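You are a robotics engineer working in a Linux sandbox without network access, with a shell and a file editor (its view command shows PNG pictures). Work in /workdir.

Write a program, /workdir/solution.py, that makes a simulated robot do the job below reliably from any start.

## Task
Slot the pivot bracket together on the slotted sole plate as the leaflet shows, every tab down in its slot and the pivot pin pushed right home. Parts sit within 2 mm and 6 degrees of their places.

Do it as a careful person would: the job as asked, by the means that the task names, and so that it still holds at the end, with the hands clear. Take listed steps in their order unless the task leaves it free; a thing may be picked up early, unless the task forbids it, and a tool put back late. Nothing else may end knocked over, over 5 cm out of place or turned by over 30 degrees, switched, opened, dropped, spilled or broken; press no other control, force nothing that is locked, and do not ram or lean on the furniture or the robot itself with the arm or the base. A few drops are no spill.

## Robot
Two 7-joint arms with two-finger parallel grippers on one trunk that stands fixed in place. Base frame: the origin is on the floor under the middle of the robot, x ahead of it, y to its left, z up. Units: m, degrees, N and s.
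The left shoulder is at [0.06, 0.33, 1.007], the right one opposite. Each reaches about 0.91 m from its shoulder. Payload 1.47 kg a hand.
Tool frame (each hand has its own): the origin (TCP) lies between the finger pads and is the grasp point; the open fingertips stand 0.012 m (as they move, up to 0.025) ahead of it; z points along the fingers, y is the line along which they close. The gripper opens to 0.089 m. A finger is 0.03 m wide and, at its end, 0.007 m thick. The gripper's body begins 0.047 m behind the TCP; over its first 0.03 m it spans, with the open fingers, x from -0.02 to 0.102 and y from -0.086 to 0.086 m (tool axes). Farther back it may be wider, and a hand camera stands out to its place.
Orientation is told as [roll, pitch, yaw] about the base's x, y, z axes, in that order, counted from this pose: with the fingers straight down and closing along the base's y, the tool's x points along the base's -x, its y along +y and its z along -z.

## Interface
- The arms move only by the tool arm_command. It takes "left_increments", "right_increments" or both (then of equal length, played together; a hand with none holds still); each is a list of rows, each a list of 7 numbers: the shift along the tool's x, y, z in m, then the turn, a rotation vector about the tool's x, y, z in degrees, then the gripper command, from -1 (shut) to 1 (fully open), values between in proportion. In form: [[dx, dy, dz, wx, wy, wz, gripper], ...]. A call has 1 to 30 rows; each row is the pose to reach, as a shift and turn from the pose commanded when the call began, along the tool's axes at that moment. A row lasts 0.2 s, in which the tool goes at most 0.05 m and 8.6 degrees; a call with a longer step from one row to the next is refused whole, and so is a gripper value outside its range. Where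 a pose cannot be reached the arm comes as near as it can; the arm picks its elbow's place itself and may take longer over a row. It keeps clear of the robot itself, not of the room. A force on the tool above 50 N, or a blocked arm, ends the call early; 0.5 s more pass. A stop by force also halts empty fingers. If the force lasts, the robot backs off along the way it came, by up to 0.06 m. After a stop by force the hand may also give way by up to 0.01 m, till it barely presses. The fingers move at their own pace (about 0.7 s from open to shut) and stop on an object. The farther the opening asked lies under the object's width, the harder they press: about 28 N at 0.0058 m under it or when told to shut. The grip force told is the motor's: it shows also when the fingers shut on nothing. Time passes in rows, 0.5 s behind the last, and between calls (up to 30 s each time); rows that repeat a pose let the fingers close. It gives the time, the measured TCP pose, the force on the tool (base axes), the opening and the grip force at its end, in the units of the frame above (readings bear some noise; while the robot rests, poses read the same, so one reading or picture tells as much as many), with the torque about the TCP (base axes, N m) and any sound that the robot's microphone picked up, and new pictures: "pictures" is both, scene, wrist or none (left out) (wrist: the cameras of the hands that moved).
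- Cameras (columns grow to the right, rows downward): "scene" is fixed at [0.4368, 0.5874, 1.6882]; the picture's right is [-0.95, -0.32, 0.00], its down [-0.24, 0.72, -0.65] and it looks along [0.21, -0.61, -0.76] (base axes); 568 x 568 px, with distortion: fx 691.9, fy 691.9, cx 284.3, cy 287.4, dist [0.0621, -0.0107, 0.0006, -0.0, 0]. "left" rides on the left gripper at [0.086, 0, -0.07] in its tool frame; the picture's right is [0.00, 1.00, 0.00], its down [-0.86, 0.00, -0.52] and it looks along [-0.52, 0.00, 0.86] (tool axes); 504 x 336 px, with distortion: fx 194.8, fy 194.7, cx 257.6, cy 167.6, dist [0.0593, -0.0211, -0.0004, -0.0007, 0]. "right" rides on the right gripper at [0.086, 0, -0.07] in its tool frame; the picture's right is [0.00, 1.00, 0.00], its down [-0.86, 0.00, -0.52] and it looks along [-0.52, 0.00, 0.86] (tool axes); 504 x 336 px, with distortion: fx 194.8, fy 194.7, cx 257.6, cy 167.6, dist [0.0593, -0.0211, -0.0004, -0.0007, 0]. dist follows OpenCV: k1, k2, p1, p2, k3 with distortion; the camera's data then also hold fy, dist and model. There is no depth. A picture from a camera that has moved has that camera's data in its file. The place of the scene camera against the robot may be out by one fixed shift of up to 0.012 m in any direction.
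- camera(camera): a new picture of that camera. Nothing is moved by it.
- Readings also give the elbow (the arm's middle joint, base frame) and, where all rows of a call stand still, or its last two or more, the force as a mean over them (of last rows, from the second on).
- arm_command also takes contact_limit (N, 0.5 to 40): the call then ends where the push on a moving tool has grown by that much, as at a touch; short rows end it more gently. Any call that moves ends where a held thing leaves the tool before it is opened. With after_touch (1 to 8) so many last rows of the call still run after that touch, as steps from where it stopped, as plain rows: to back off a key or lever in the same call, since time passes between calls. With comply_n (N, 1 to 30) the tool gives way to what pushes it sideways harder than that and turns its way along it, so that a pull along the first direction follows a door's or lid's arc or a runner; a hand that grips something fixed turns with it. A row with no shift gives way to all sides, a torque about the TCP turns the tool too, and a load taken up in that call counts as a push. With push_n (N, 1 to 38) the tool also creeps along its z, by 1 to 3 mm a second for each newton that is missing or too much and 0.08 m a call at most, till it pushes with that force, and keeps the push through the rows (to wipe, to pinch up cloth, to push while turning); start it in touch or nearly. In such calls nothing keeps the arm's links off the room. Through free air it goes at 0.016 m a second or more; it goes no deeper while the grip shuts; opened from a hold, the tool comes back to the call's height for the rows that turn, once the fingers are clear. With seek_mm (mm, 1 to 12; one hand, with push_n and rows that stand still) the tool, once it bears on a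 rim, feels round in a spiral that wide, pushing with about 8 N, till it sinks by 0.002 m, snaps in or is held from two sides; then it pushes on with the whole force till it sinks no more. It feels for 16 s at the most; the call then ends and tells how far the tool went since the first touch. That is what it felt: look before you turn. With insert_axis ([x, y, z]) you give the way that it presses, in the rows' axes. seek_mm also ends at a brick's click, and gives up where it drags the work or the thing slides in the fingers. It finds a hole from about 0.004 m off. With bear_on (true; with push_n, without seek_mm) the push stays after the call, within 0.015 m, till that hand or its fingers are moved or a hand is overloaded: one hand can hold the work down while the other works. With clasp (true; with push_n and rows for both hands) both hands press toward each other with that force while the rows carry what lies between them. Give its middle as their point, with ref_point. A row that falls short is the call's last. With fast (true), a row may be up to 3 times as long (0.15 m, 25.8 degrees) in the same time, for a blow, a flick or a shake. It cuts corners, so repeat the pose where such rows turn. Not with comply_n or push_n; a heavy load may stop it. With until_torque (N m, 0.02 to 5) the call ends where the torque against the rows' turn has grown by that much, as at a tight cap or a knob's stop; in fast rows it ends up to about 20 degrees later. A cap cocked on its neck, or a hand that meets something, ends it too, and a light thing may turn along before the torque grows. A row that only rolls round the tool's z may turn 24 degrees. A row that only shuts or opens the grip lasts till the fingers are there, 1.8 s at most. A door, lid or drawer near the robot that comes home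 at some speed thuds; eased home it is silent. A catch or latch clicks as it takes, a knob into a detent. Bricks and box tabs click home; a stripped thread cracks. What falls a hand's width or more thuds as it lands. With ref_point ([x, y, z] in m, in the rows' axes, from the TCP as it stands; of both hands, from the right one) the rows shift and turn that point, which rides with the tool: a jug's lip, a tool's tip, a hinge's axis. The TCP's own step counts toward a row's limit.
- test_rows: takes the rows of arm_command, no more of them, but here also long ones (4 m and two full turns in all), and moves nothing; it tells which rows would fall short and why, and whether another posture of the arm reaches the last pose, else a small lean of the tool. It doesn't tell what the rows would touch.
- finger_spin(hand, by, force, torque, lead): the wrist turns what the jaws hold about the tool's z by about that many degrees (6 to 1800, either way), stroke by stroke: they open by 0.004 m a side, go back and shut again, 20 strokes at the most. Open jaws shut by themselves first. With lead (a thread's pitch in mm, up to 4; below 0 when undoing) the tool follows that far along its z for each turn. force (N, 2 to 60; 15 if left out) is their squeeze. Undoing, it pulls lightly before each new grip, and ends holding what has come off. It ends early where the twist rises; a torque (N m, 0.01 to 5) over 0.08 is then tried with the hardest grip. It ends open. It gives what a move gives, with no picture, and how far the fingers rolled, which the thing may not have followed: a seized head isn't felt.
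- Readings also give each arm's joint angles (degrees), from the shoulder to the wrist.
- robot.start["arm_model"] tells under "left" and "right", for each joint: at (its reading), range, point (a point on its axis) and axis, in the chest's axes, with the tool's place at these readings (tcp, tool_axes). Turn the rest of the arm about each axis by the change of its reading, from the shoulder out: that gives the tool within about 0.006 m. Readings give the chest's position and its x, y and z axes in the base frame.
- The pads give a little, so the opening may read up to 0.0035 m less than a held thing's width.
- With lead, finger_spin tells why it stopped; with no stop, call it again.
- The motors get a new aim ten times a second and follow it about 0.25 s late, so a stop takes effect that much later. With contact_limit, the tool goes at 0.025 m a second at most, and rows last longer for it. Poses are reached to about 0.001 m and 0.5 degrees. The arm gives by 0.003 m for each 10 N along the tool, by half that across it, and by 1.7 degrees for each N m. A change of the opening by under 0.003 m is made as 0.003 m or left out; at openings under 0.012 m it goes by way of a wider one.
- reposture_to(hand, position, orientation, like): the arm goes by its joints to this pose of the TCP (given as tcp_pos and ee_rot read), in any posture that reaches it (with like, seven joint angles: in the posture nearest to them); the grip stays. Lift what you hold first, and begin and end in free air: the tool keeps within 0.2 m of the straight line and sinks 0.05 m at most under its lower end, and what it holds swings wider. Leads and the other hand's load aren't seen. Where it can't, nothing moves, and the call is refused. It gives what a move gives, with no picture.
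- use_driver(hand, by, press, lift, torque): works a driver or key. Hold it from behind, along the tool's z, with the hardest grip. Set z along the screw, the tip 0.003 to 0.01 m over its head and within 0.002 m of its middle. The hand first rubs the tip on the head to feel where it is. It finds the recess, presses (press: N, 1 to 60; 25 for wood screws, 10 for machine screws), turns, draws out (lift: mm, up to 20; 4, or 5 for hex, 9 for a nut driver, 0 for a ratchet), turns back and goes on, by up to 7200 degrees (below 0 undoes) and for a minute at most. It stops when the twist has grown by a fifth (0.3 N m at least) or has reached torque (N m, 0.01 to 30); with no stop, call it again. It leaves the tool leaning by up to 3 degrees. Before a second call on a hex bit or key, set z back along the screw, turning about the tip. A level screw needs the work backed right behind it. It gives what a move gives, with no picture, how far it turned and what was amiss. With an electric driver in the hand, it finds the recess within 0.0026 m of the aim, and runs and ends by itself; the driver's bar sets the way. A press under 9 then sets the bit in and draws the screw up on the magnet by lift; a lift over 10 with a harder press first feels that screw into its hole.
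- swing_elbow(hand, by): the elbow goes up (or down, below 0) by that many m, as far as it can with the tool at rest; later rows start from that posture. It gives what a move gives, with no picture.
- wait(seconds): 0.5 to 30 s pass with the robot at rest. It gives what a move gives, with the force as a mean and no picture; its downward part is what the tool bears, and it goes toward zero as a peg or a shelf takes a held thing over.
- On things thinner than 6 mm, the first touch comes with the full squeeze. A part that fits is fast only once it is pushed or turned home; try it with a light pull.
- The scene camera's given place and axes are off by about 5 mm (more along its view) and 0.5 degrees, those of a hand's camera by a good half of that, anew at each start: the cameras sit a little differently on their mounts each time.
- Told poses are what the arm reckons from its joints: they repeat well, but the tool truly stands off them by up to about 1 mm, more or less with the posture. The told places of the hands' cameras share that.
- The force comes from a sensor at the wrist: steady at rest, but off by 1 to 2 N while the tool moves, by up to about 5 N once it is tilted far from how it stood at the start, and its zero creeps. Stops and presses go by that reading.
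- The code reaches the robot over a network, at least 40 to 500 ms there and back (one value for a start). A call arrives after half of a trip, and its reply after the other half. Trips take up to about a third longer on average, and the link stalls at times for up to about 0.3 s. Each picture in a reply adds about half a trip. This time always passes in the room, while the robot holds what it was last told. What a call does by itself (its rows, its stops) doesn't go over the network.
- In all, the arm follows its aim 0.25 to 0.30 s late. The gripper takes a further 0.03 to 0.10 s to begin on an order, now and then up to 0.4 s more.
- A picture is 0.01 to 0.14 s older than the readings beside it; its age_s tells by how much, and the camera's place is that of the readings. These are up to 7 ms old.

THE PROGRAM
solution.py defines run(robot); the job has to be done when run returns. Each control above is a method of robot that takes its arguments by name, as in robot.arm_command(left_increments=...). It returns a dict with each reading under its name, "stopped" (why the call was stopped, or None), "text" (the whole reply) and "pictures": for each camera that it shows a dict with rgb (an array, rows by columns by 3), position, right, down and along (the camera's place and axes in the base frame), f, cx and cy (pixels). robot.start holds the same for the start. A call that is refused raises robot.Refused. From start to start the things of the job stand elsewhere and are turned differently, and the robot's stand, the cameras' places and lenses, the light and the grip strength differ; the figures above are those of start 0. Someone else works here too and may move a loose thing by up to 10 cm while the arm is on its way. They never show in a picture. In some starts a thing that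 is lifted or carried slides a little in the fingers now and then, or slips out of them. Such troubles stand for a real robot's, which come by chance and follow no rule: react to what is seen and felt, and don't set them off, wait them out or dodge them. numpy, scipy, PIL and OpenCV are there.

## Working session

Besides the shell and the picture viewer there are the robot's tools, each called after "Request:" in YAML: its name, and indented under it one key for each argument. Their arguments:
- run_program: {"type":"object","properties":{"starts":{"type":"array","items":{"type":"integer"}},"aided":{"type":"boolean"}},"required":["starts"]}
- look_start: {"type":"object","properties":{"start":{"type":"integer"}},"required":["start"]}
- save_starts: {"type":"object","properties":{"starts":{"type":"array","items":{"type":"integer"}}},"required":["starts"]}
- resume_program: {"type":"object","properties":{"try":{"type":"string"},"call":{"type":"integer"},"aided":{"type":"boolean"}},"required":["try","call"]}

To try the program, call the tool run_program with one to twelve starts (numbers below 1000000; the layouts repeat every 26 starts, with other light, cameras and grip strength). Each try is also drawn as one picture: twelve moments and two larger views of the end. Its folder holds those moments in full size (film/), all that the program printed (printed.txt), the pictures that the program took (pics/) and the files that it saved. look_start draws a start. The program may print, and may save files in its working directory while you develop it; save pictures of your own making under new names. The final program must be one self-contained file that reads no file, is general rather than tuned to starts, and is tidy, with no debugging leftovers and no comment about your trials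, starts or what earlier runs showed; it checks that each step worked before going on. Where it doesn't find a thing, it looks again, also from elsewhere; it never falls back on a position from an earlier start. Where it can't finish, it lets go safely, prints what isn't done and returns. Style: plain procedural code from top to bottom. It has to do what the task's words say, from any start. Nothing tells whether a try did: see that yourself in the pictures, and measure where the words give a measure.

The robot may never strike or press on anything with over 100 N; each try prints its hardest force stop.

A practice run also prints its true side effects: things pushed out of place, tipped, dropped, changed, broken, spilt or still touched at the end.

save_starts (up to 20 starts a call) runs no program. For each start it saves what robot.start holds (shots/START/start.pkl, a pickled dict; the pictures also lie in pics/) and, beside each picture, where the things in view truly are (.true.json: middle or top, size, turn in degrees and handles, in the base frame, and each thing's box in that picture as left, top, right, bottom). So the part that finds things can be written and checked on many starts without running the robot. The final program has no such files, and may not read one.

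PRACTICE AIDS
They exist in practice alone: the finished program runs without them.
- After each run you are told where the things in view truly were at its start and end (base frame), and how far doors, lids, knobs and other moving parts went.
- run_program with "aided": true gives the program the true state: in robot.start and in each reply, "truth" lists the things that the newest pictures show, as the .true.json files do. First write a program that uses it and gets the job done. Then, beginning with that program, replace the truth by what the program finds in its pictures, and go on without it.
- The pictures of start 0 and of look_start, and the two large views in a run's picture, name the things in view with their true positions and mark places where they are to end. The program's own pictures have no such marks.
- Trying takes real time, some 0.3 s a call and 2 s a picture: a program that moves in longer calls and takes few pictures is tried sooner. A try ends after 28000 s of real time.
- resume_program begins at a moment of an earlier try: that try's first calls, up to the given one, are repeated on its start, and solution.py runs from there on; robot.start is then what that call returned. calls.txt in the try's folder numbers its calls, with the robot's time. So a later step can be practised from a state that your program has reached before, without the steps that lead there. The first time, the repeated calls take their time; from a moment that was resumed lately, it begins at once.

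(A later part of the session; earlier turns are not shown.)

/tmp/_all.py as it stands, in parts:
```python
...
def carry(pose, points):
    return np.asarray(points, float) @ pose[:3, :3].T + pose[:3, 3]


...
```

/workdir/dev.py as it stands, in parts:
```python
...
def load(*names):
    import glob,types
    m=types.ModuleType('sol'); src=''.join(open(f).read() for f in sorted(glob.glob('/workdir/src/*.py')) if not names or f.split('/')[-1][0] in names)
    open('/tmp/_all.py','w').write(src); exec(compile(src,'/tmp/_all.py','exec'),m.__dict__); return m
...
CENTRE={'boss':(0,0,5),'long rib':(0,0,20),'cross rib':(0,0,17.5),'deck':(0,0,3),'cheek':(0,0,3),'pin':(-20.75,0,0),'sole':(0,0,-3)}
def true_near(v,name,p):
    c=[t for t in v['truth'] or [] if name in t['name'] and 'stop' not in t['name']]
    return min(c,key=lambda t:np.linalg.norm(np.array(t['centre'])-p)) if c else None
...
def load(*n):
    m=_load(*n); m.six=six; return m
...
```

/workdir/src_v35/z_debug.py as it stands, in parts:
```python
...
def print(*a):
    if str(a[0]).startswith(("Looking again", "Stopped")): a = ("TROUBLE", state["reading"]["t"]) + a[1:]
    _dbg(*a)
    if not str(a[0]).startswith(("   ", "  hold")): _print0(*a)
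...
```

View /workdir/runs/036_start109/film.png

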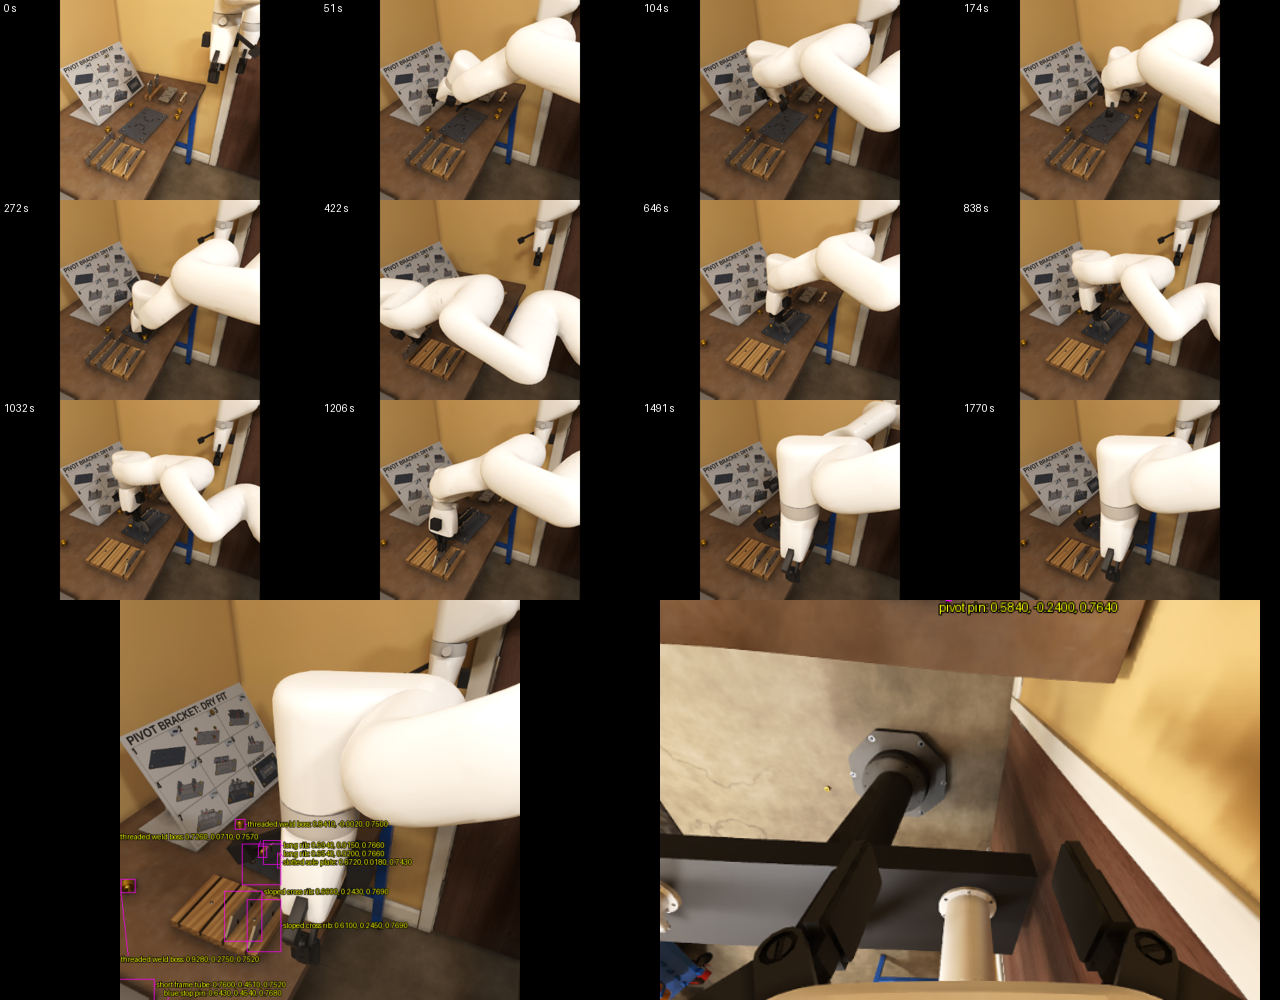

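```bash
cd /workdir && awk '/== cross rib/{f=1} f' runs/036_start109/log.txt | cut -c1-170 | sed -n 8,100p; awk '/== cross rib/{f=1} f' runs/036_start109/log.txt | grep -n ">>" | cut -c1-200 | head
```

```text
       462.3 l n1 [0.661 0.245 0.795] e[-0.8 -0.2 -0.7] a0.5 F[-0.2, -0.4, 0.4] T[0.04, -0.02, 0.01] w16.8 q7 -78 el0.32 s0.533 q6 49 pred 49 0.30 {'contact_limit': 6} 
       463.9 l n2 [0.661 0.245 0.794] e[ 0.  -0.1  0.5] a0.5 F[-0.6, -0.5, 0.6] T[0.04, 0.04, 0.0] w4.8 q7 -77 el0.32 s0.531 q6 49 pred 49 0.30  
   carry heights [6, 30] goal 24 via [0.701 0.105]
       466.9 l n4 [0.661 0.245 0.827] e[-0.1 -0.6  0.3] a0.0 F[-0.4, -0.9, -1.3] T[0.14, -0.03, 0.01] w4.8 q7 -77 el0.32 s0.534 q6 53 pred 52 0.30  
       470.2 l n12 [0.701 0.105 0.827] e[ 0.2  1.2 -0.5] a0.4 F[-0.1, -0.4, -1.6] T[0.07, -0.02, 0.01] w4.8 q7 -1 el0.24 s0.606 q6 63 pred 63 0.24  
         >> heard thud
       471.6 l n3 [0.701 0.105 0.851] e[-0.2 -0.1 -0. ] a0.4 F[-0.2, -1.0, -1.2] T[0.14, -0.02, 0.02] w4.8 q7 -1 el0.24 s0.609 q6 67 pred 66 0.25  
         >> heard thud, thud
       473.2 l n3 [0.679 0.078 0.851] e[ 0.2 -0.7  0.3] a0.2 F[0.0, -0.4, -1.1] T[0.07, 0.01, 0.02] w4.8 q7 14 el0.23 s0.598 q6 64 pred 64 0.24  
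       474.3 l n1 [0.679 0.078 0.845] e[-0.3  0.3 -0.4] a0.2 F[-0.2, -0.5, -1.3] T[0.06, -0.03, 0.02] w4.8 q7 13 el0.23 s0.597 q6 64 pred 64 0.24  
      look #49 left
   held fit cross rib 0.82 87 [-0.95 -0.26 -3.31  0.19  0.98 -0.27]
   sole fit 0.6 917 [-0.34 -0.19  0.14 -0.04 -0.   -0.62]
      feel 0 [-1.2  0.3 54.6  0.  -0.   0.8] [0. 0. 0.] [0. 0. 0.]
      feel 0 [-0.8 -0.1 51.9  0.  -0.   0.3] [ 0.  -0.3  0.4] [-0.04  0.03 -0.02]
      feel 0 [ 0.8  0.4 49.2  0.  -0.1  0.3] [ 0.3 -0.5  0. ] [ 0.08  0.05 -0.01]
      feel 0 [ 0.2  0.2 46.3 -0.  -0.  -0.2] [ 0.3 -0.3  0. ] [ 0.04  0.07 -0.01]
      feel 0 [-0.5  0.1 43.9  0.1 -0.  -0.2] [0.3 0.2 0. ] [0.02 0.05 0.  ]
      feel 0 [ 1.5 -0.3 42.8  0.1 -0.2  0.3] [-0.   0.3  2.3] [ 0.03 -0.04 -0.01]
      feel 1 [ 1.1 -0.4 42.9 -0.2 -0.1  0.3] [-0.9  0.2  4.8] [ 0.04 -0.16 -0.01]
      feel 2 [ 0.9 -0.4 42.9 -0.1 -0.1 -0.2] [0.5 1.  3.9] [-0.01 -0.08  0.03]
      feel 3 [ 0.9 -0.3 42.8 -0.  -0.1 -0.2] [0.2 0.6 4.5] [-0.01 -0.08  0.02]
      feel 4 [ 0.8 -0.2 42.9 -0.3 -0.1  0.2] [ 0.1 -0.1  4.4] [-0.  -0.1 -0. ]
      feel 5 [ 1.   0.3 42.7 -0.1 -0.   0.2] [-1.  -1.2  4.1] [ 0.03 -0.12 -0.03]
       492.1 r n17 [ 0.64  -0.055  0.861] e[ 0.5 -0.9 -0.7] a0.2 F[0.5, 0.1, -0.1] T[-0.01, 0.03, 0.06] w88.3 q7 -129 el-0.30 s0.455 q6 45 pred 15 -0.29  
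      look #50 right
       494.2 r n3 [ 0.641 -0.056  0.95 ] e[-1.   0.3 -0.9] a0.2 F[0.2, 0.3, -0.1] T[-0.03, 0.02, 0.01] w88.3 q7 -117 el-0.30 s0.456 q6 47 pred 23 -0.30  
   sole fit 0.58 968 [ 0.73  0.23  0.64  0.04 -0.09  0.04]
      look #51 left
  hold cross rib 1 0.57 243 [ -3.85   0.47 -13.18   0.06   3.06  -0.41]
      feel 0 [-3.8  1.2 29.5  0.2  3.2 -0.2] [-0.1 -0.5  1.2] [ 0.05 -0.05 -0.01]
      feel 1 [-3.6  1.1 29.2  0.1  2.7 -0.2] [-1.  -0.2  5.2] [ 0.06 -0.18 -0.01]
      feel 0 [-3.4  1.2 28.9 -0.   2.2 -0.2] [-0.9 -0.   4.6] [ 0.02 -0.19 -0.  ]
      feel 0 [-3.6  1.3 28.2  0.3  1.2 -0.2] [ 0.2 -0.4  3.9] [ 0.01 -0.19 -0.02]
      feel 0 [-3.7  0.8 27.6 -0.1  0.6  0.3] [-0.3 -0.1  5.5] [ 0.02 -0.15 -0.  ]
      feel 1 [-3.6  0.8 27.6 -0.1  0.6  0.3] [-0.5 -0.3  5.8] [ 0.05 -0.17 -0.  ]
      feel 0 [-3.5  1.1 27.2  0.3 -0.1 -0.2] [0.8 0.  3.3] [ 0.03 -0.14  0.  ]
      feel 1 [-3.5  0.6 27.2 -0.1 -0.1 -0.2] [-1.   0.1  6.5] [ 0.04 -0.23  0.01]
      feel 2 [-3.6  0.7 27.3 -0.   0.1  0.3] [ 0.3 -0.4  5.2] [ 0.01 -0.19 -0.01]
      feel 3 [-3.6  0.7 27.3 -0.   0.1  0.3] [ 0.6 -0.5  4.9] [ 0.03 -0.18 -0.02]
      feel 4 [-3.9  0.8 27.2  0.1 -0.  -0.2] [ 1.  -0.2  3.7] [ 0.12 -0.18  0.01]
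      feel 5 [-4.1  0.7 27.3  0.1  0.1 -0.2] [ 0.7 -0.2  3.9] [ 0.08 -0.17 -0.  ]
      feel 6 [-4.1  0.5 27.3 -0.1  0.2  0.3] [ 0.1 -0.3  4.4] [ 0.13 -0.14 -0.02]
      feel 7 [-4.1  0.6 27.5 -0.2  0.5  0.3] [-0.9 -0.7  3.3] [ 0.1  -0.12 -0.02]
      feel 8 [-3.6  0.7 27.2 -0.  -0.   0.2] [-0.1 -1.   1.3] [ 0.11  0.01 -0.02]
      feel 9 [-3.1  0.5 27.1 -0.  -0.2  0.7] [-0.4 -0.7  2.9] [ 0.08 -0.06 -0.03]
      feel 10 [-3.2  0.5 27.  -0.  -0.2  0.7] [-0.3 -0.8  3.7] [ 0.08 -0.14 -0.02]
      feel 11 [-3.1  0.2 27.3  0.3  0.1  0.8] [0.8 0.7 4.5] [ 0.02 -0.05 -0.02]
      feel 12 [-4.1 -0.5 27.5  0.2  0.3  0.3] [1.  1.7 2.3] [ 0.08 -0.08 -0.01]
      feel 13 [-3.7 -0.6 27.3 -0.   0.1  0.6] [-0.3  2.4  3.1] [ 0.02  0.02 -0.08]
      feel 14 [-3.7 -0.6 27.2 -0.   0.1  0.7] [-0.7  2.3  3.4] [ 0.04 -0.03 -0.08]
      feel 15 [-3.8 -0.6 27.2  0.1 -0.   0.7] [0.8 2.4 2. ] [ 0.01  0.03 -0.06]
      feel 16 [-3.2 -1.  27.3 -0.  -0.1  0.6] [-1.3  2.3  4.7] [ 0.04 -0.13 -0.1 ]
      feel 17 [-3.4 -0.9 27.2 -0.1 -0.2  0.7] [-0.7  1.2  3.6] [ 0.05 -0.15 -0.04]
      feel 18 [-3.6 -0.7 27.3 -0.   0.1  0.7] [ 1.  -0.3  3.9] [ 0.02 -0.14 -0.  ]
      feel 19 [-3.7 -0.  27.1 -0.1  0.2  0.6] [ 1.4 -1.3  3.7] [ 0.05 -0.1  -0.03]
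      feel 20 [-4.3  0.3 27.1 -0.1  0.3  0.6] [ 1.1 -2.   2.6] [ 0.04 -0.06 -0.05]
      feel 0 [-3.9  0.7 26.7 -0.1 -0.2  0.5] [-0.1 -2.9  3.1] [ 0.13 -0.08 -0.05]
      feel 1 [-2.7  1.2 26.8  0.3 -0.4  0.4] [-1.  -1.6  5.7] [ 0.06 -0.16 -0.04]
      feel 2 [-2.9  1.2 27.  -0.   0.1 -0. ] [-1.2 -1.5  4.5] [ 0.05 -0.17 -0.02]
      feel 3 [-2.8  1.3 26.9  0.1 -0.1 -0. ] [-1.1 -0.9  5.2] [ 0.06 -0.19 -0.03]
      feel 4 [-3.2  1.1 26.8  0.2 -0.   0.1] [-0.2  0.1  4.4] [ 0.01 -0.12  0.  ]
      feel 5 [-3.2  0.8 26.9 -0.   0.2  0.2] [-0.3  0.3  3.6] [ 0.04 -0.17  0.02]
      feel 6 [-3.2  0.6 26.9 -0.   0.2  0.2] [-0.2  0.3  3.7] [ 0.03 -0.14  0.02]
      feel 7 [-3.3  0.6 26.9 -0.   0.2  0.2] [-0.2  0.3  3.7] [ 0.04 -0.14  0.01]
      feel 8 [-3.4  0.6 26.6  0.1 -0.1  0.2] [0.6 0.4 3.4] [ 0.04 -0.09  0.02]
      feel 9 [-3.1 -0.3 26.8  0.2  0.1  0.2] [-0.3  1.2  3. ] [ 0.01 -0.1  -0.01]
      feel 10 [-3.6 -0.5 26.9 -0.   0.3  0.6] [0.6 1.6 2. ] [ 0.   -0.13 -0.05]
      feel 11 [-3.4 -0.5 26.8  0.1  0.1  0.5] [-0.6  1.1  3.5] [-0.02 -0.11 -0.05]
      feel 12 [-3.1 -0.5 26.8  0.2  0.1  0.5] [-1.5  1.5  4.6] [ 0.   -0.17 -0.07]
      feel 13 [-2.4 -0.4 26.6 -0.1 -0.2  1. ] [-1.1  1.5  2.5] [ 0.09 -0.13 -0.06]
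      feel 14 [-2.7 -0.8 26.7 -0.1  0.1  0.9] [-0.2  2.   2. ] [ 0.09 -0.13 -0.06]
      feel 15 [-2.8 -0.8 26.5  0.1 -0.2  0.3] [0.7 1.2 2.7] [ 0.11 -0.06 -0.02]
      feel 16 [-2.8 -0.8 26.6 -0.1 -0.1  0.7] [-1.1  1.5  4.8] [ 0.05 -0.19 -0.07]
      feel 17 [-2.7 -0.7 26.6 -0.3 -0.   0.8] [-0.2 -0.7  3.5] [ 0.09 -0.1  -0.01]
      feel 18 [-2.9 -0.1 26.5 -0.  -0.   0.7] [ 0.7 -1.5  3.1] [ 0.11 -0.09 -0.02]
      feel 19 [-3.   0.3 26.4 -0.1 -0.   0.6] [-0.4 -2.6  3.8] [ 0.18 -0.12 -0.04]
      feel 20 [-3.1  0.2 26.4 -0.1  0.1  0.6] [-0.2 -2.3  3.6] [ 0.14 -0.11 -0.04]
      feel 21 [-3.1  0.5 26.3  0.2 -0.   0.5] [ 1.1 -2.7  3.2] [ 0.14 -0.08 -0.04]
      feel 22 [-3.2  0.7 26.3  0.2 -0.   0.5] [ 1.  -2.9  3.5] [ 0.14 -0.07 -0.04]
      feel 23 [-3.3  0.7 26.5 -0.   0.3  0.5] [ 0.6 -2.4  2.4] [ 0.13 -0.05 -0.04]
      feel 24 [-3.1  0.4 26.4  0.1  0.2  0.6] [0.1 0.2 2.8] [ 0.07 -0.08  0.01]
      feel 25 [-2.1 -0.2 26.4  0.3 -0.1  0.1] [-0.9  0.6  4. ] [ 0.09 -0.12  0.  ]
      feel 0 [-3.  -0.6 26.2  0.1 -0.   0.1] [0.5 0.8 3.7] [ 0.11 -0.08  0.01]
      feel 1 [-3.  -0.8 26.   0.1 -0.1 -0. ] [-0.5  1.3  6.1] [ 0.09 -0.14 -0.05]
      feel 2 [-3.  -0.8 26.1 -0.   0.1 -0. ] [-0.4  0.5  3.8] [ 0.09 -0.16  0.  ]
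      feel 3 [-3.  -0.9 26.  -0.1 -0.  -0. ] [0.4 1.2 4.7] [ 0.11 -0.1  -0.03]
      feel 4 [-3.  -0.9 26.  -0.2 -0.  -0. ] [-0.   0.1  4.7] [ 0.11 -0.16  0.01]
      feel 5 [-3.1 -0.6 26.1 -0.2 -0.  -0. ] [ 0.7 -0.5  3.7] [ 0.11 -0.12 -0.  ]
      feel 6 [-3.6  0.6 25.9  0.1 -0.1  0.4] [ 1.  -1.5  3.6] [ 0.08 -0.1  -0.03]
      feel 7 [-3.6  0.6 26.4  0.1  0.5  0.4] [-1.  -1.4  5.1] [ 0.07 -0.19 -0.03]
      feel 8 [-3.5  0.5 26.4 -0.   0.4  0.4] [-0.9 -1.6  3.1] [ 0.08 -0.11 -0.  ]
      feel 9 [-2.6  0.7 26.   0.2 -0.1  0.3] [ 0.3 -1.4  0.5] [ 0.07  0.03 -0.01]
13:         >> heard thud
15:         >> heard thud, thud
615:         >> left hand out of reach, approached as far as the arm can row 1 (row 1: the arm is stretched; short by 0.001 m and 4.0 degrees)
```

```bash
cd /workdir && cat > q.py <<'EOF'
from dev import *
import glob
m=load(*"abcdefghy")
for run in sorted(glob.glob('runs/03[356]_*')):
    run=run[5:]; out=[]; seen=set()
    with open(f'runs/{run}/views.pkl','rb') as f:
        k=-1; prev=None
        while True:
            try: v=pickle.load(f); k+=1
            except EOFError: break
            if not v['held']: prev=None
            for h,(n,q) in v['held'].items():
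                if h!=v['hand'] or prev: continue
                prev=True
                P=v['tool']@q; c=m.carry(P,np.array(CENTRE[n])*1e-3); t=true_near(v,n,c)
                if t:
                    e=(np.array(t['centre'])-c)*1e3
                    if np.linalg.norm(e)>2.2: out.append('%s#%d %s t%s'%(n,k,np.round(e,1),t.get('tilt')))
    print(run,'; '.join(out))
EOF
python3 q.py
```

```text
033_start18 
033_start19 
033_start2 
033_start21 
035_start16 boss#27 [-0.3 -2.2  0.9] t1; long rib#36 [-0.8 -2.   0.8] t1
035_start17 
035_start20 
035_start22 
035_start23 boss#42 [-0.4  1.4  1.8] t0
035_start24 long rib#55 [ 0.5  0.1 -2.2] t1; cross rib#81 [ 0.4  0.4 -2.2] t1; deck#92 [ 1.9  0.3 -3.3] t0
035_start25 
035_start28 
035_start45 
035_start8 deck#47 [ 1.  -0.  -2.9] t0; cheek#59 [-0.8 -4.6  0.4] t0
036_start104 
036_start105 
036_start107 cheek#68 [-1.  -1.1 -3. ] t0
036_start108 cheek#51 [-0.5  0.4 -3.7] t0
036_start109 cross rib#49 [ -3.4   0.1 -15.1] t1
036_start110 
036_start111 boss#29 [-0.6  1.4  1.9] t0; boss#32 [-0.5  1.2  1.9] t0; cheek#59 [-0.8  1.2  2.2] t0
036_start113 
036_start114 
036_start115 boss#34 [-2.6  0.  -2.8] t1
```

```bash
cd /workdir && for r in 036_start110 036_start113; do echo $r; grep -B4 -A4 "LOST" runs/$r/log.txt | cut -c1-200; done; grep -h "LOST" runs/03[35]*/log.txt | cut -c1-200
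```

```text
036_start110
       195.1 r n1 [ 0.544 -0.037  0.774] e[ 0.4 -0.  -0.2] a0.1 F[-0.4, -0.1, 0.2] T[0.01, -0.05, 0.0] w35.9 q7 7 el-0.25 s0.468 q6 33 pred 33 -0.23 {'contact_limit': 6} 
       196.4 r n2 [ 0.544 -0.037  0.774] e[-0.1 -0.1  0. ] a0.0 F[-0.6, -0.1, 0.3] T[0.0, -0.06, 0.0] w23.9 q7 7 el-0.25 s0.468 q6 33 pred 33 -0.23  
   carry heights [0, 6] goal 3 via [ 0.568 -0.074]
       198.0 r n3 [ 0.544 -0.038  0.79 ] e[-0.3 -0.3  0.2] a0.0 F[-0.3, 0.1, -0.4] T[-0.02, -0.04, 0.0] w23.9 q7 7 el-0.25 s0.469 q6 35 pred 35 -0.23  
      LOST 199.5 stopped in row 3 (right hand): the held thing left the tool; the commanded pose is now the measured one None [('boss', array([ 0.567, -0.071,  0.761]))]
TROUBLE 199.5 a part slipped out of the fingers
       200.8 r n3 [ 0.567 -0.072  0.835] e[-0.8  0.8 -0.4] a0.0 F[-0.4, 0.1, 0.0] T[-0.01, -0.06, 0.0] w0.0 q7 -3 el-0.28 s0.476 q6 42 pred 42 -0.25  
       202.3 r n4 [ 0.566 -0.071  0.95 ] e[-0.2 -0.6  0.3] a0.0 F[-0.1, -0.1, 0.0] T[0.0, -0.02, 0.0] w0.0 q7 -5 el-0.29 s0.505 q6 58 pred 58 -0.27  
       208.1 l n17 [ 0.609 -0.006  0.871] e[0.7 0.7 0.1] a0.2 F[-1.0, 0.2, -0.8] T[-0.07, -0.16, 0.01] w88.8 q7 6 el0.26 s0.493 q6 29 pred 28 0.24  
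--
       615.6 r n1 [ 0.549 -0.077  0.805] e[ 0.3 -0.4  0.4] a0.2 F[-0.3, 0.6, -0.4] T[-0.09, -0.04, -0.01] w35.7 q7 4 el-0.26 s0.476 q6 44 pred 44 -0.25  
       617.7 r n2 [ 0.549 -0.077  0.77 ] e[-0.6  0.2 -0.2] a0.4 F[-0.8, 0.5, 0.2] T[-0.08, -0.11, -0.01] w35.7 q7 5 el-0.26 s0.474 q6 39 pred 39 -0.24 {'contact_limit': 6} 
       619.0 r n2 [ 0.548 -0.077  0.77 ] e[-0.1  0.   0. ] a0.1 F[-0.7, 0.6, 0.1] T[-0.08, -0.09, -0.01] w23.1 q7 5 el-0.26 s0.474 q6 39 pred 39 -0.24  
   carry heights [0, 0] goal 0 via [ 0.549 -0.078]
      LOST 620.5 stopped in row 3 (right hand): the held thing left the tool; the commanded pose is now the measured one None [('boss', array([ 0.556, -0.073,  0.769]))]
TROUBLE 620.5 a part slipped out of the fingers
       621.3 r n3 [ 0.548 -0.076  0.832] e[  0.4  -0.4 -25.6] a0.0 F[-0.9, 0.3, -0.3] T[-0.06, -0.12, -0.01] w0.0 q7 4 el-0.26 s0.479 q6 44 pred 47 -0.25  stopped in row 2 (right hand): the held thing
         >> stopped in row 2 (right hand) the held thing left the tool; the commanded pose is now the measured one
TROUBLE 621.3 a move was cut short (stopped in row 2 (right hand): the held thing left the tool)
--
       888.1 r n1 [ 0.55  -0.077  0.805] e[0.6 0.2 0.4] a0.3 F[0.0, 0.6, -0.2] T[-0.1, 0.01, -0.01] w36.3 q7 4 el-0.26 s0.478 q6 44 pred 44 -0.25  
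       890.2 r n2 [ 0.55  -0.077  0.77 ] e[-0.3 -0.6 -0.4] a0.2 F[-0.3, 0.7, 0.0] T[-0.12, -0.03, -0.01] w36.3 q7 4 el-0.26 s0.476 q6 40 pred 39 -0.24 {'contact_limit': 6} 
       891.7 r n2 [ 0.55  -0.077  0.77 ] e[0.1 0.  0.2] a0.1 F[-0.4, 0.4, 0.2] T[-0.08, -0.05, -0.01] w23.1 q7 4 el-0.26 s0.476 q6 40 pred 39 -0.24  
   carry heights [0, 0] goal 0 via [ 0.55  -0.077]
      LOST 893.3 stopped in row 3 (right hand): the held thing left the tool; the commanded pose is now the measured one None [('boss', array([ 0.557, -0.073,  0.769]))]
TROUBLE 893.3 a part slipped out of the fingers
       894.1 r n3 [ 0.55  -0.076  0.832] e[  0.2   0.  -29.4] a0.0 F[-0.6, 0.6, -0.3] T[-0.09, -0.07, -0.02] w0.0 q7 4 el-0.26 s0.481 q6 44 pred 47 -0.25  stopped in row 2 (right hand): the held thing
         >> stopped in row 2 (right hand) the held thing left the tool; the commanded pose is now the measured one
TROUBLE 894.1 a move was cut short (stopped in row 2 (right hand): the held thing left the tool)
036_start113
   held fit boss 0.69 44 [-1.43  0.33 -1.11  0.01  1.21  0.  ]
   sole fit 0.79 255 [ 0.18 -0.05  0.84  0.01 -0.03  0.04]
      feel 0 [-0.   0.6 18.8 -0.4 -0.1  0. ] [0. 0. 0.] [0. 0. 0.]
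      feel 0 [ 0.3  0.1 15.6  0.3  0.4 -0. ] [0.6 0.3 0.2] [-0.04  0.1   0.  ]
      LOST 189.9 stopped in row 1 (right hand): the held thing left the tool; the commanded pose is now the measured one None [('boss', array([ 0.582, -0.117,  0.757]))]
TROUBLE 189.9 a part slipped out of the fingers
       190.8 r n3 [ 0.582 -0.118  0.831] e[ -0.    0.3 -32.6] a0.2 F[0.3, -0.2, 1.0] T[0.03, 0.04, -0.02] w0.0 q7 -17 el-0.28 s0.472 q6 36 pred 42 -0.27  stopped in row 1 (right hand): the held thing 
         >> stopped in row 1 (right hand) the held thing left the tool; the commanded pose is now the measured one
TROUBLE 190.8 a move was cut short (stopped in row 1 (right hand): the held thing left the tool)
--
   carry heights [0, 6] goal 3 via [ 0.641 -0.164]
       297.4 r n3 [ 0.554 -0.165  0.788] e[-0.3  0.2 -0.2] a0.0 F[0.2, -0.3, 0.1] T[0.05, 0.03, 0.0] w23.1 q7 -9 el-0.29 s0.444 q6 38 pred 38 -0.28  
       299.5 r n6 [ 0.641 -0.164  0.788] e[ 0.3 -0.6  0.4] a0.2 F[0.0, -0.1, 0.1] T[0.0, 0.0, 0.0] w23.1 q7 -1 el-0.28 s0.527 q6 47 pred 47 -0.27  
       300.6 r n1 [ 0.641 -0.164  0.794] e[-0.4  0.6 -0.8] a0.3 F[0.0, 0.1, -0.2] T[-0.02, 0.01, 0.0] w23.1 q7 -1 el-0.27 s0.527 q6 48 pred 48 -0.27  
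      LOST 302.2 stopped in row 4 (right hand): the held thing left the tool; the commanded pose is now the measured one None [('boss', array([ 0.686, -0.125,  0.767]))]
TROUBLE 302.2 a part slipped out of the fingers
       303.7 r n3 [ 0.686 -0.125  0.839] e[-0.3 -0.1 -0.1] a0.1 F[0.3, 0.3, 0.4] T[-0.05, 0.04, 0.0] w0.0 q7 7 el-0.26 s0.587 q6 61 pred 61 -0.25  
       305.4 r n4 [ 0.686 -0.125  0.949] e[ 0.6  0.  -0.4] a0.1 F[0.2, -0.2, -0.1] T[0.02, 0.03, 0.0] w0.0 q7 7 el-0.26 s0.611 q6 77 pred 76 -0.26  
       312.2 l n16 [0.59  0.003 0.87 ] e[ 0.3 -0.1  0.6] a0.1 F[-0.4, 0.5, 0.2] T[-0.05, -0.04, -0.01] w88.4 q7 6 el0.26 s0.472 q6 27 pred 26 0.24  
      LOST 469.4 stopped in row 3 (left hand): the held thing left the tool; the commanded pose is now the measured one None [('long rib', array([0.752, 0.121, 0.77 ]))]
      LOST 523.4 stopped in row 6 (left hand): the held thing left the tool; the commanded pose is now the measured one None [('long rib', array([0.75 , 0.103, 0.775]))]
```

```bash
cd /workdir && grep -n "TROUBLE 13" runs/036_start110/log.txt | head -1; awk '/== cross rib/{n++} n>=2' runs/036_start110/log.txt | cut -c1-190 | grep -v "      feel" | head -64; grep -v "^      " runs/036_start110/log.txt | cut -c1-170 | awk '/TROUBLE 199/{f=1} /== long rib/{f=0} f' | grep -v "still\|by joints"
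```

```text
969:TROUBLE 1344.5 it found no way there; nothing moved
   == cross rib left [0.61  0.195 0.751] lean 10 w 0.005 cost 3.0 to [ 0.657 -0.097  0.746]
      1297.6 l n4 [0.662 0.022 0.95 ] e[ 0.6 -0.1  0.6] a0.0 F[-1.4, -0.5, 0.4] T[0.07, -0.25, -0.01] w16.8 q7 23 el0.21 s0.629 q6 81 pred 81 0.22  
      1305.0 l n17 [0.61  0.198 0.847] e[-0.5  0.  -0.8] a0.3 F[-1.3, 0.0, 0.7] T[0.03, -0.2, 0.02] w88.8 q7 -85 el0.31 s0.488 q6 48 pred 50 0.30  
      look #102 left
   part fit cross rib 0.8 125 [ 0.17  0.19  0.48  0.    0.   -0.16]
      1306.9 l n2 [0.609 0.198 0.846] e[-0.2  0.   0.2] a0.1 F[-1.6, 0.1, 0.6] T[0.0, -0.24, 0.03] w16.4 q7 -85 el0.31 s0.488 q6 48 pred 51 0.30  
      1307.8 l n1 [0.61  0.198 0.832] e[ 0.6 -0.3  0.6] a0.2 F[-1.4, 0.0, 0.5] T[0.02, -0.23, 0.04] w16.4 q7 -85 el0.31 s0.486 q6 46 pred 49 0.30  
      1310.0 l n2 [0.61  0.198 0.797] e[-0.1 -0.3 -0.5] a0.2 F[-1.5, -0.1, 0.6] T[0.04, -0.25, 0.05] w16.4 q7 -86 el0.31 s0.482 q6 42 pred 44 0.30 {'contact_limit': 6} 
      1311.2 l n2 [0.61  0.197 0.796] e[0.1 0.2 0.2] a0.1 F[-1.3, -0.2, 0.7] T[0.0, -0.27, 0.06] w4.8 q7 -86 el0.31 s0.483 q6 42 pred 44 0.30  
   carry heights [6, 36] goal 24 via [0.715 0.034]
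      1314.6 l n4 [0.61  0.198 0.829] e[-0.7 -0.1  0.2] a0.1 F[-1.9, 0.2, -0.9] T[-0.01, -0.29, 0.04] w4.8 q7 -85 el0.31 s0.486 q6 46 pred 48 0.30  
      1317.9 l n13 [0.715 0.034 0.829] e[0.3 0.1 0.5] a0.5 F[-1.3, 0.1, -0.5] T[0.01, -0.18, 0.01] w4.8 q7 -17 el0.22 s0.605 q6 52 pred 53 0.23  
      1319.2 l n3 [0.715 0.034 0.859] e[-0.   0.5  0.2] a0.4 F[-1.6, 0.0, -1.2] T[0.01, -0.25, 0.02] w4.8 q7 -16 el0.22 s0.608 q6 56 pred 57 0.23  
      1321.9 l n9 [ 0.655 -0.097  0.859] e[ 0.3 -0.2 -0. ] a0.6 F[-2.0, -0.2, -1.0] T[0.03, -0.28, -0.01] w4.8 q7 32 el0.15 s0.627 q6 64 pred 64 0.16  
      1323.0 l n2 [ 0.655 -0.097  0.847] e[-0.  -0.1  0.5] a0.2 F[-1.6, -0.1, -1.1] T[0.02, -0.22, -0.01] w4.8 q7 32 el0.15 s0.626 q6 61 pred 63 0.16  
      look #103 left
   held fit cross rib 0.9 54 [-0.51  0.08  1.94 -0.04  1.56 -0.08]
   sole fit 0.79 953 [ 0.05  0.21  0.16  0.14 -0.   -0.06]
TROUBLE 1344.5 it found no way there; nothing moved
      1346.2 l n3 [ 0.654 -0.097  0.826] e[-0.5  0.1 -1.3] a0.2 F[-1.6, -0.3, -1.2] T[0.04, -0.25, -0.01] w4.8 q7 33 el0.15 s0.622 q6 58 pred 59 0.16  
TROUBLE 1346.2 it found no way there; nothing moved
      1347.9 l n4 [ 0.653 -0.097  0.855] e[0.7 0.8 1. ] a0.1 F[-1.5, 0.0, -1.0] T[0.01, -0.23, -0.01] w4.8 q7 33 el0.15 s0.625 q6 62 pred 63 0.16  
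TROUBLE 1347.9 it found no way there; nothing moved
      1350.4 l n4 [ 0.654 -0.096  0.886] e[ 0.  -0.7  0.2] a0.0 F[-1.4, 0.1, -1.5] T[-0.02, -0.22, -0.01] w4.8 q7 33 el0.15 s0.630 q6 66 pred 67 0.17  
   by joints right 1354.0 [ 50.   8.   1. 130. -91.  62. 135.] [-0.008 -0.02   0.007] [-0.01  0.35  0.28 -0.19  0.1  -0.11] None
      1355.7 r n2 [ 0.515 -0.049  0.888] e[-0.  -0.7 -0.1] a0.3 F[-2.4, 0.8, 0.9] T[-0.05, -0.06, -0.02] w88.8 q7 143 el-0.22 s0.355 q6 63 pred 17 -0.21  
      look #104 right
      1357.0 r n2 [ 0.515 -0.05   0.95 ] e[-0.2 -0.3 -0.6] a0.1 F[-2.4, 0.9, 0.4] T[-0.08, -0.13, -0.04] w88.8 q7 134 el-0.26 s0.353 q6 62 pred 21 -0.24  
   sole fit 0.76 911 [ 0.74  0.82  0.09 -0.07  0.03 -0.31]
      look #105 left
  hold cross rib 1 0.91 143 [-1.31  0.1  -3.77  0.1   1.51 -0.14]
   carry heights [-29, -59] goal -65 via [0.715 0.033]
      1364.0 l n4 [ 0.654 -0.097  0.862] e[-0.6  0.  -0.7] a0.0 F[-2.0, 0.5, -1.0] T[-0.06, -0.28, -0.01] w4.8 q7 33 el0.15 s0.627 q6 63 pred 64 0.16  
      1366.5 l n9 [0.715 0.033 0.862] e[-0.  -1.   0.5] a0.3 F[-1.4, -0.2, -1.0] T[0.03, -0.2, 0.01] w4.8 q7 -16 el0.22 s0.606 q6 56 pred 56 0.23  
      1368.0 l n4 [0.715 0.033 0.832] e[0.6 0.5 0.4] a0.3 F[-1.3, -0.2, -0.6] T[0.05, -0.18, 0.03] w4.8 q7 -17 el0.22 s0.602 q6 52 pred 53 0.23  
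      1371.3 l n13 [0.61  0.197 0.832] e[0.2 0.4 0.8] a0.5 F[-1.2, 0.1, -0.7] T[0.03, -0.2, 0.03] w4.8 q7 -86 el0.32 s0.485 q6 46 pred 49 0.30  
      1372.2 l n1 [0.61  0.197 0.826] e[ 0.6  0.5 -0.5] a0.2 F[-1.4, 0.1, -1.0] T[0.0, -0.21, 0.04] w4.8 q7 -86 el0.32 s0.484 q6 45 pred 48 0.30  
      1399.8 l n2 [0.61  0.198 0.808] e[0.4 0.1 0.3] a0.0 F[-1.3, 0.2, 0.4] T[-0.03, -0.21, 0.03] w16.8 q7 -86 el0.32 s0.481 q6 42 pred 45 0.30  
      1401.1 l n3 [0.611 0.198 0.853] e[0.1 0.6 0.3] a0.1 F[-1.8, 0.4, 0.3] T[-0.04, -0.27, 0.04] w16.8 q7 -85 el0.32 s0.487 q6 48 pred 51 0.31  
      1402.4 l n3 [0.611 0.198 0.95 ] e[-0.6 -0.3  0.4] a0.0 F[-1.2, 0.3, 0.7] T[-0.04, -0.21, 0.02] w16.8 q7 -83 el0.32 s0.513 q6 62 pred 64 0.31  
      1408.5 l n10 [0.552 0.209 0.87 ] e[-0.2 -0.3 -0.2] a0.4 F[-1.3, 0.2, 0.5] T[-0.02, -0.18, -0.01] w88.4 q7 1 el0.32 s0.358 q6 19 pred 18 0.31  
      look #106 left
      1411.0 l n8 [0.579 0.137 0.866] e[-0.3  0.2 -0.3] a0.3 F[-1.8, 0.3, 0.1] T[-0.05, -0.25, -0.14] w88.8 q7 35 el0.24 s0.513 q6 68 pred 63 0.23  
      look #107 left
      1414.8 l n13 [0.609 0.261 0.866] e[0.9 0.3 0.7] a0.3 F[-1.4, 0.2, 0.4] T[0.0, -0.21, 0.12] w88.8 q7 -27 el0.37 s0.513 q6 64 pred 63 0.35  
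      look #108 left
      1417.4 l n8 [0.594 0.199 0.883] e[ 0.2 -0.2 -0.6] a0.2 F[-1.2, 0.3, 0.4] T[-0.06, -0.21, 0.0] w88.8 q7 3 el0.31 s0.489 q6 54 pred 54 0.29  
      look #109 left
      1422.8 l n22 [0.572 0.19  0.878] e[ 0.4  0.2 -0.2] a0.3 F[-1.3, 0.2, 0.0] T[-0.03, -0.21, 0.0] w88.8 q7 122 el0.30 s0.382 q6 21 pred 21 0.31  
      look #110 left
      1424.3 l n3 [0.572 0.19  0.95 ] e[-0.9  0.6  0.1] a0.1 F[-1.4, 0.5, 0.0] T[-0.07, -0.22, -0.02] w88.4 q7 122 el0.32 s0.403 q6 32 pred 33 0.32  
      1434.4 r n30 [0.588 0.141 0.883] e[ 0.6 -0.1  0.6] a0.2 F[-1.7, 0.0, -0.7] T[0.02, -0.25, -0.07] w88.8 q7 -107 el-0.21 s0.561 q6 40 pred 39 -0.18  
      1435.5 r n2 [0.594 0.16  0.878] e[ 0.3 -0.3 -0.7] a0.4 F[-1.6, 0.4, -0.9] T[-0.03, -0.24, -0.08] w88.8 q7 -111 el-0.20 s0.574 q6 41 pred 39 -0.17  
      look #111 right
  part seen cross rib [0.61 0.2 ] 6 4115 [0.86, 0.86, 0.86, 0.86, 0.86, 0.86, 0.86, 0.86] (917, array([0.61 , 0.195, 0.769]), 0)
      1446.8 r n3 [0.594 0.159 0.95 ] e[-0.5 -0.4 -0.5] a0.0 F[-1.6, 0.2, -1.0] T[-0.01, -0.24, -0.07] w88.8 q7 -112 el-0.21 s0.589 q6 50 pred 49 -0.18  
      1453.8 l n16 [ 0.609 -0.006  0.871] e[-0.7  0.3  0.1] a0.2 F[-1.6, 0.3, 0.2] T[-0.06, -0.22, 0.02] w88.4 q7 6 el0.26 s0.493 q6 28 pred 28 0.24  
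      look #112 left
      1456.3 l n8 [0.675 0.028 0.866] e[ 0.   0.3 -0.4] a0.3 F[-1.3, 0.0, 0.5] T[0.04, -0.2, 0.11] w88.4 q7 -15 el0.28 s0.629 q6 76 pred 70 0.26  
      look #113 left
      1457.9 l n3 [0.675 0.028 0.95 ] e[-0.1 -0.2 -0.1] a0.4 F[-1.7, 0.3, 0.4] T[0.0, -0.24, 0.13] w88.4 q7 -11 el0.28 s0.640 q6 87 pred 72 0.26  
      1466.3 r n25 [ 0.621 -0.04   0.879] e[-0.2 -0.5 -2.2] a0.3 F[-1.4, 0.3, -0.8] T[-0.04, -0.22, -0.05] w88.8 q7 125 el-0.26 s0.481 q6 28 pred 28 -0.25  
      1467.2 r n1 [ 0.621 -0.04   0.879] e[-0.3 -0.2  0.9] a0.2 F[-1.5, 0.5, -0.3] T[-0.07, -0.19, -0.07] w88.8 q7 125 el-0.26 s0.481 q6 28 pred 28 -0.25  
      look #114 right
TROUBLE 199.5 a part slipped out of the fingers
  boss seen [ 0.565 -0.072  0.752] 90 0.71 497
   == boss right [ 0.565 -0.072  0.752] lean 20 w 0.024 cost 2.9 to [ 0.557 -0.074  0.752]
   part fit boss 0.74 76 [ 0.93  0.2  -1.04 -0.    0.   -0.  ]
   carry heights [0, 0] goal 0 via [ 0.559 -0.074]
   == boss right [ 0.557 -0.074  0.752] lean 0 w 0.024 cost 0.0 to [ 0.557 -0.074  0.752]
   part fit boss 0.64 72 [-1.27 -0.21 -0.67 -0.   -0.    0.  ]
   carry heights [0, 0] goal -0 via [ 0.55  -0.077]
   == boss right [ 0.557 -0.074  0.752] lean 0 w 0.024 cost 0.0 to [ 0.557 -0.074  0.752]
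   part fit boss 0.66 72 [-0.15 -0.57 -0.16 -0.   -0.    0.  ]
   carry heights [0, 0] goal 0 via [ 0.55  -0.077]
   == boss right [ 0.557 -0.074  0.752] lean 0 w 0.024 cost 0.0 to [ 0.557 -0.074  0.752]
   part fit boss 0.69 72 [-0.25 -0.28 -0.4  -0.    0.    0.  ]
   carry heights [0, 0] goal 0 via [ 0.55  -0.077]
   == boss right [ 0.557 -0.074  0.752] lean 0 w 0.024 cost 0.0 to [ 0.557 -0.074  0.752]
   part fit boss 0.67 72 [ 0.52 -0.54 -0.36 -0.   -0.    0.  ]
   carry heights [0, 0] goal 0 via [ 0.55  -0.077]
   == boss right [ 0.557 -0.074  0.752] lean 0 w 0.024 cost 0.0 to [ 0.557 -0.074  0.752]
   part fit boss 0.64 72 [ 0.69 -0.14 -0.47 -0.   -0.    0.  ]
   carry heights [0, 0] goal -0 via [ 0.549 -0.078]
   == boss right [ 0.557 -0.074  0.752] lean 0 w 0.024 cost 0.0 to [ 0.557 -0.074  0.752]
   part fit boss 0.59 72 [ 0.9  -0.33 -0.21  0.    0.   -0.  ]
   carry heights [0, 0] goal -0 via [ 0.55  -0.077]
   == boss right [ 0.557 -0.074  0.752] lean 0 w 0.024 cost 0.0 to [ 0.557 -0.074  0.752]
   part fit boss 0.67 72 [ 1.03 -0.18 -0.45 -0.    0.    0.  ]
   carry heights [0, 0] goal -0 via [ 0.549 -0.078]
   == boss right [ 0.557 -0.074  0.752] lean 0 w 0.024 cost 0.0 to [ 0.557 -0.074  0.752]
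   part fit boss 0.63 72 [ 1.02 -0.38 -0.6  -0.    0.    0.  ]
   carry heights [0, 0] goal 0 via [ 0.549 -0.078]
   == boss right [ 0.557 -0.074  0.752] lean 0 w 0.024 cost 0.0 to [ 0.557 -0.074  0.752]
   part fit boss 0.67 72 [ 0.41 -0.27 -0.35 -0.    0.    0.  ]
   carry heights [0, 0] goal 0 via [ 0.55  -0.077]
   == boss right [ 0.557 -0.074  0.752] lean 0 w 0.024 cost 0.0 to [ 0.557 -0.074  0.752]
   part fit boss 0.65 72 [ 0.29 -0.31 -0.61 -0.    0.    0.  ]
   carry heights [0, 0] goal 0 via [ 0.55  -0.077]
   == boss right [ 0.557 -0.074  0.752] lean 0 w 0.024 cost 0.0 to [ 0.557 -0.074  0.752]
   part fit boss 0.68 72 [ 1.02 -0.71 -0.74 -0.    0.   -0.  ]
   carry heights [0, 0] goal 0 via [ 0.549 -0.078]
TROUBLE 620.5 a part slipped out of the fingers
TROUBLE 621.3 a move was cut short (stopped in row 2 (right hand): the held thing left the tool)
  boss seen [ 0.556 -0.073  0.751] 90 0.77 479
   == boss right [ 0.556 -0.073  0.752] lean 0 w 0.024 cost 0.0 to [ 0.557 -0.074  0.752]
   part fit boss 0.69 72 [-0.54 -0.16 -0.24  0.   -0.   -0.  ]
   carry heights [0, 0] goal 0 via [ 0.55  -0.077]
   == boss right [ 0.557 -0.074  0.752] lean 0 w 0.024 cost 0.0 to [ 0.557 -0.074  0.752]
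   part fit boss 0.63 72 [-0.55 -0.68 -0.35 -0.   -0.   -0.  ]
   carry heights [0, 0] goal -0 via [ 0.55  -0.077]
   == boss right [ 0.557 -0.074  0.752] lean 0 w 0.024 cost 0.0 to [ 0.557 -0.074  0.752]
   part fit boss 0.67 72 [ 0.61  0.1  -0.66 -0.   -0.   -0.  ]
   carry heights [0, 0] goal -0 via [ 0.549 -0.077]
   == boss right [ 0.557 -0.074  0.752] lean 0 w 0.024 cost 0.0 to [ 0.557 -0.074  0.752]
   part fit boss 0.61 72 [-0.19 -0.3  -0.57 -0.    0.   -0.  ]
   carry heights [0, 0] goal 0 via [ 0.55  -0.077]
   == boss right [ 0.557 -0.074  0.752] lean 0 w 0.024 cost 0.0 to [ 0.557 -0.074  0.752]
   part fit boss 0.6 72 [-0.51 -0.51 -0.23  0.    0.   -0.  ]
   carry heights [0, 0] goal -0 via [ 0.55  -0.077]
   == boss right [ 0.557 -0.074  0.752] lean 0 w 0.024 cost 0.0 to [ 0.557 -0.074  0.752]
   part fit boss 0.66 72 [ 0.42 -0.39 -0.64 -0.    0.    0.  ]
   carry heights [0, 0] goal -0 via [ 0.55  -0.077]
   == boss right [ 0.557 -0.074  0.752] lean 0 w 0.024 cost 0.0 to [ 0.557 -0.074  0.752]
   part fit boss 0.65 72 [-0.5  -0.19 -0.37  0.    0.    0.  ]
   carry heights [0, 0] goal 0 via [ 0.55  -0.077]
TROUBLE 893.3 a part slipped out of the fingers
TROUBLE 894.1 a move was cut short (stopped in row 2 (right hand): the held thing left the tool)
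  boss seen [ 0.561 -0.076  0.751] 89 0.8 503
   == boss left [ 0.561 -0.076  0.752] lean 0 w 0.024 cost 0.0 to [ 0.556 -0.062  0.752]
   part fit boss 0.75 72 [-0.41  0.05 -0.15  0.    0.    0.  ]
   carry heights [0, 0] goal -0 via [ 0.552 -0.068]
   == boss right [ 0.556 -0.062  0.752] lean 50 w 0.024 cost 3.7 to [ 0.55  -0.077  0.745]
   part fit boss 0.64 92 [ 0.79  0.58 -0.11 -0.    0.    0.  ]
   carry heights [-1, 8] goal 4 via [ 0.554 -0.066]
   == boss right [ 0.55  -0.144  0.745] lean 5 w 0.024 cost 0.5 to [ 0.604 -0.127  0.746]
   part fit boss 0.91 78 [-0.76  0.35 -0.06 -0.   -0.    0.  ]
   carry heights [0, 6] goal 3 via [ 0.569 -0.138]
   held fit boss 0.76 43 [-1.45  0.4  -1.57  0.    1.09 -0.  ]
   sole fit 0.81 259 [ 0.16  0.14 -0.1  -0.01  0.02  0.01]
   in boss right 0 [-0.06  0.25  0.09 -0.3   0.2   0.4 ]
   seat fit boss 0.87 71 [ 0.12  0.03 -0.2   0.45  0.12 -0.  ] [np.float64(0.88)]
   == boss left [0.543 0.167 0.745] lean 5 w 0.024 cost 0.7 to [0.611 0.057 0.746]
   part fit boss 0.76 80 [ 0.2   0.21 -0.37 -0.   -0.    0.  ]
   carry heights [0, 6] goal 3 via [0.583 0.102]
   held fit boss 0.72 44 [-1.98 -0.02 -0.83 -0.    1.69 -0.  ]
   sole fit 0.78 251 [-0.42  0.25  0.14  0.02 -0.01 -0.1 ]
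   in boss left 0 [ 1.06  0.08  1.61 -0.1  -0.3   0.02]
   seat fit boss 0.85 80 [-0.05 -0.22  1.13 -0.59  1.45 -0.  ] [None, np.float64(0.39)]
   == boss right [ 0.55  -0.077  0.745] lean 0 w 0.024 cost 0.9 to [ 0.707 -0.132  0.746]
   part fit boss 0.9 76 [ 0.41  0.51 -0.   -0.    0.    0.  ]
   carry heights [6, 6] goal 3 via [ 0.652 -0.086]
   held fit boss 0.7 43 [-1.7   0.2  -1.28 -0.01  1.22  0.  ]
   sole fit 0.81 369 [ 0.37 -0.4   0.19  0.09  0.01  0.01]
   in boss right 0 [ 0.28 -0.24 -0.2  -0.2   0.2  -0.07]
   seat fit boss 0.93 65 [ 0.12  0.13 -0.17  0.19  0.55 -0.  ] [np.float64(0.95), np.float64(0.76), np.float64(0.69)]
   == boss left [0.563 0.036 0.745] lean 10 w 0.024 cost 1.1 to [0.715 0.052 0.746]
   part fit boss 0.84 82 [ 0.26  0.07 -0.07  0.    0.   -0.  ]
   carry heights [6, 6] goal 3 via [ 0.657 -0.003]
   held fit boss 0.69 48 [-0.77  0.03 -1.19  0.    1.61  0.  ]
   sole fit 0.88 338 [-0.72 -0.2   0.82  0.04  0.06  0.03]
   in boss left 0 [-0.11 -0.1   0.68 -0.    0.5   0.3 ]
   seat fit boss 0.8 70 [-0.09  0.09 -0.63  0.21 -0.02  0.  ] [np.float64(0.93), np.float64(0.98), np.float64(0.75), np.float64(0.69)]
```

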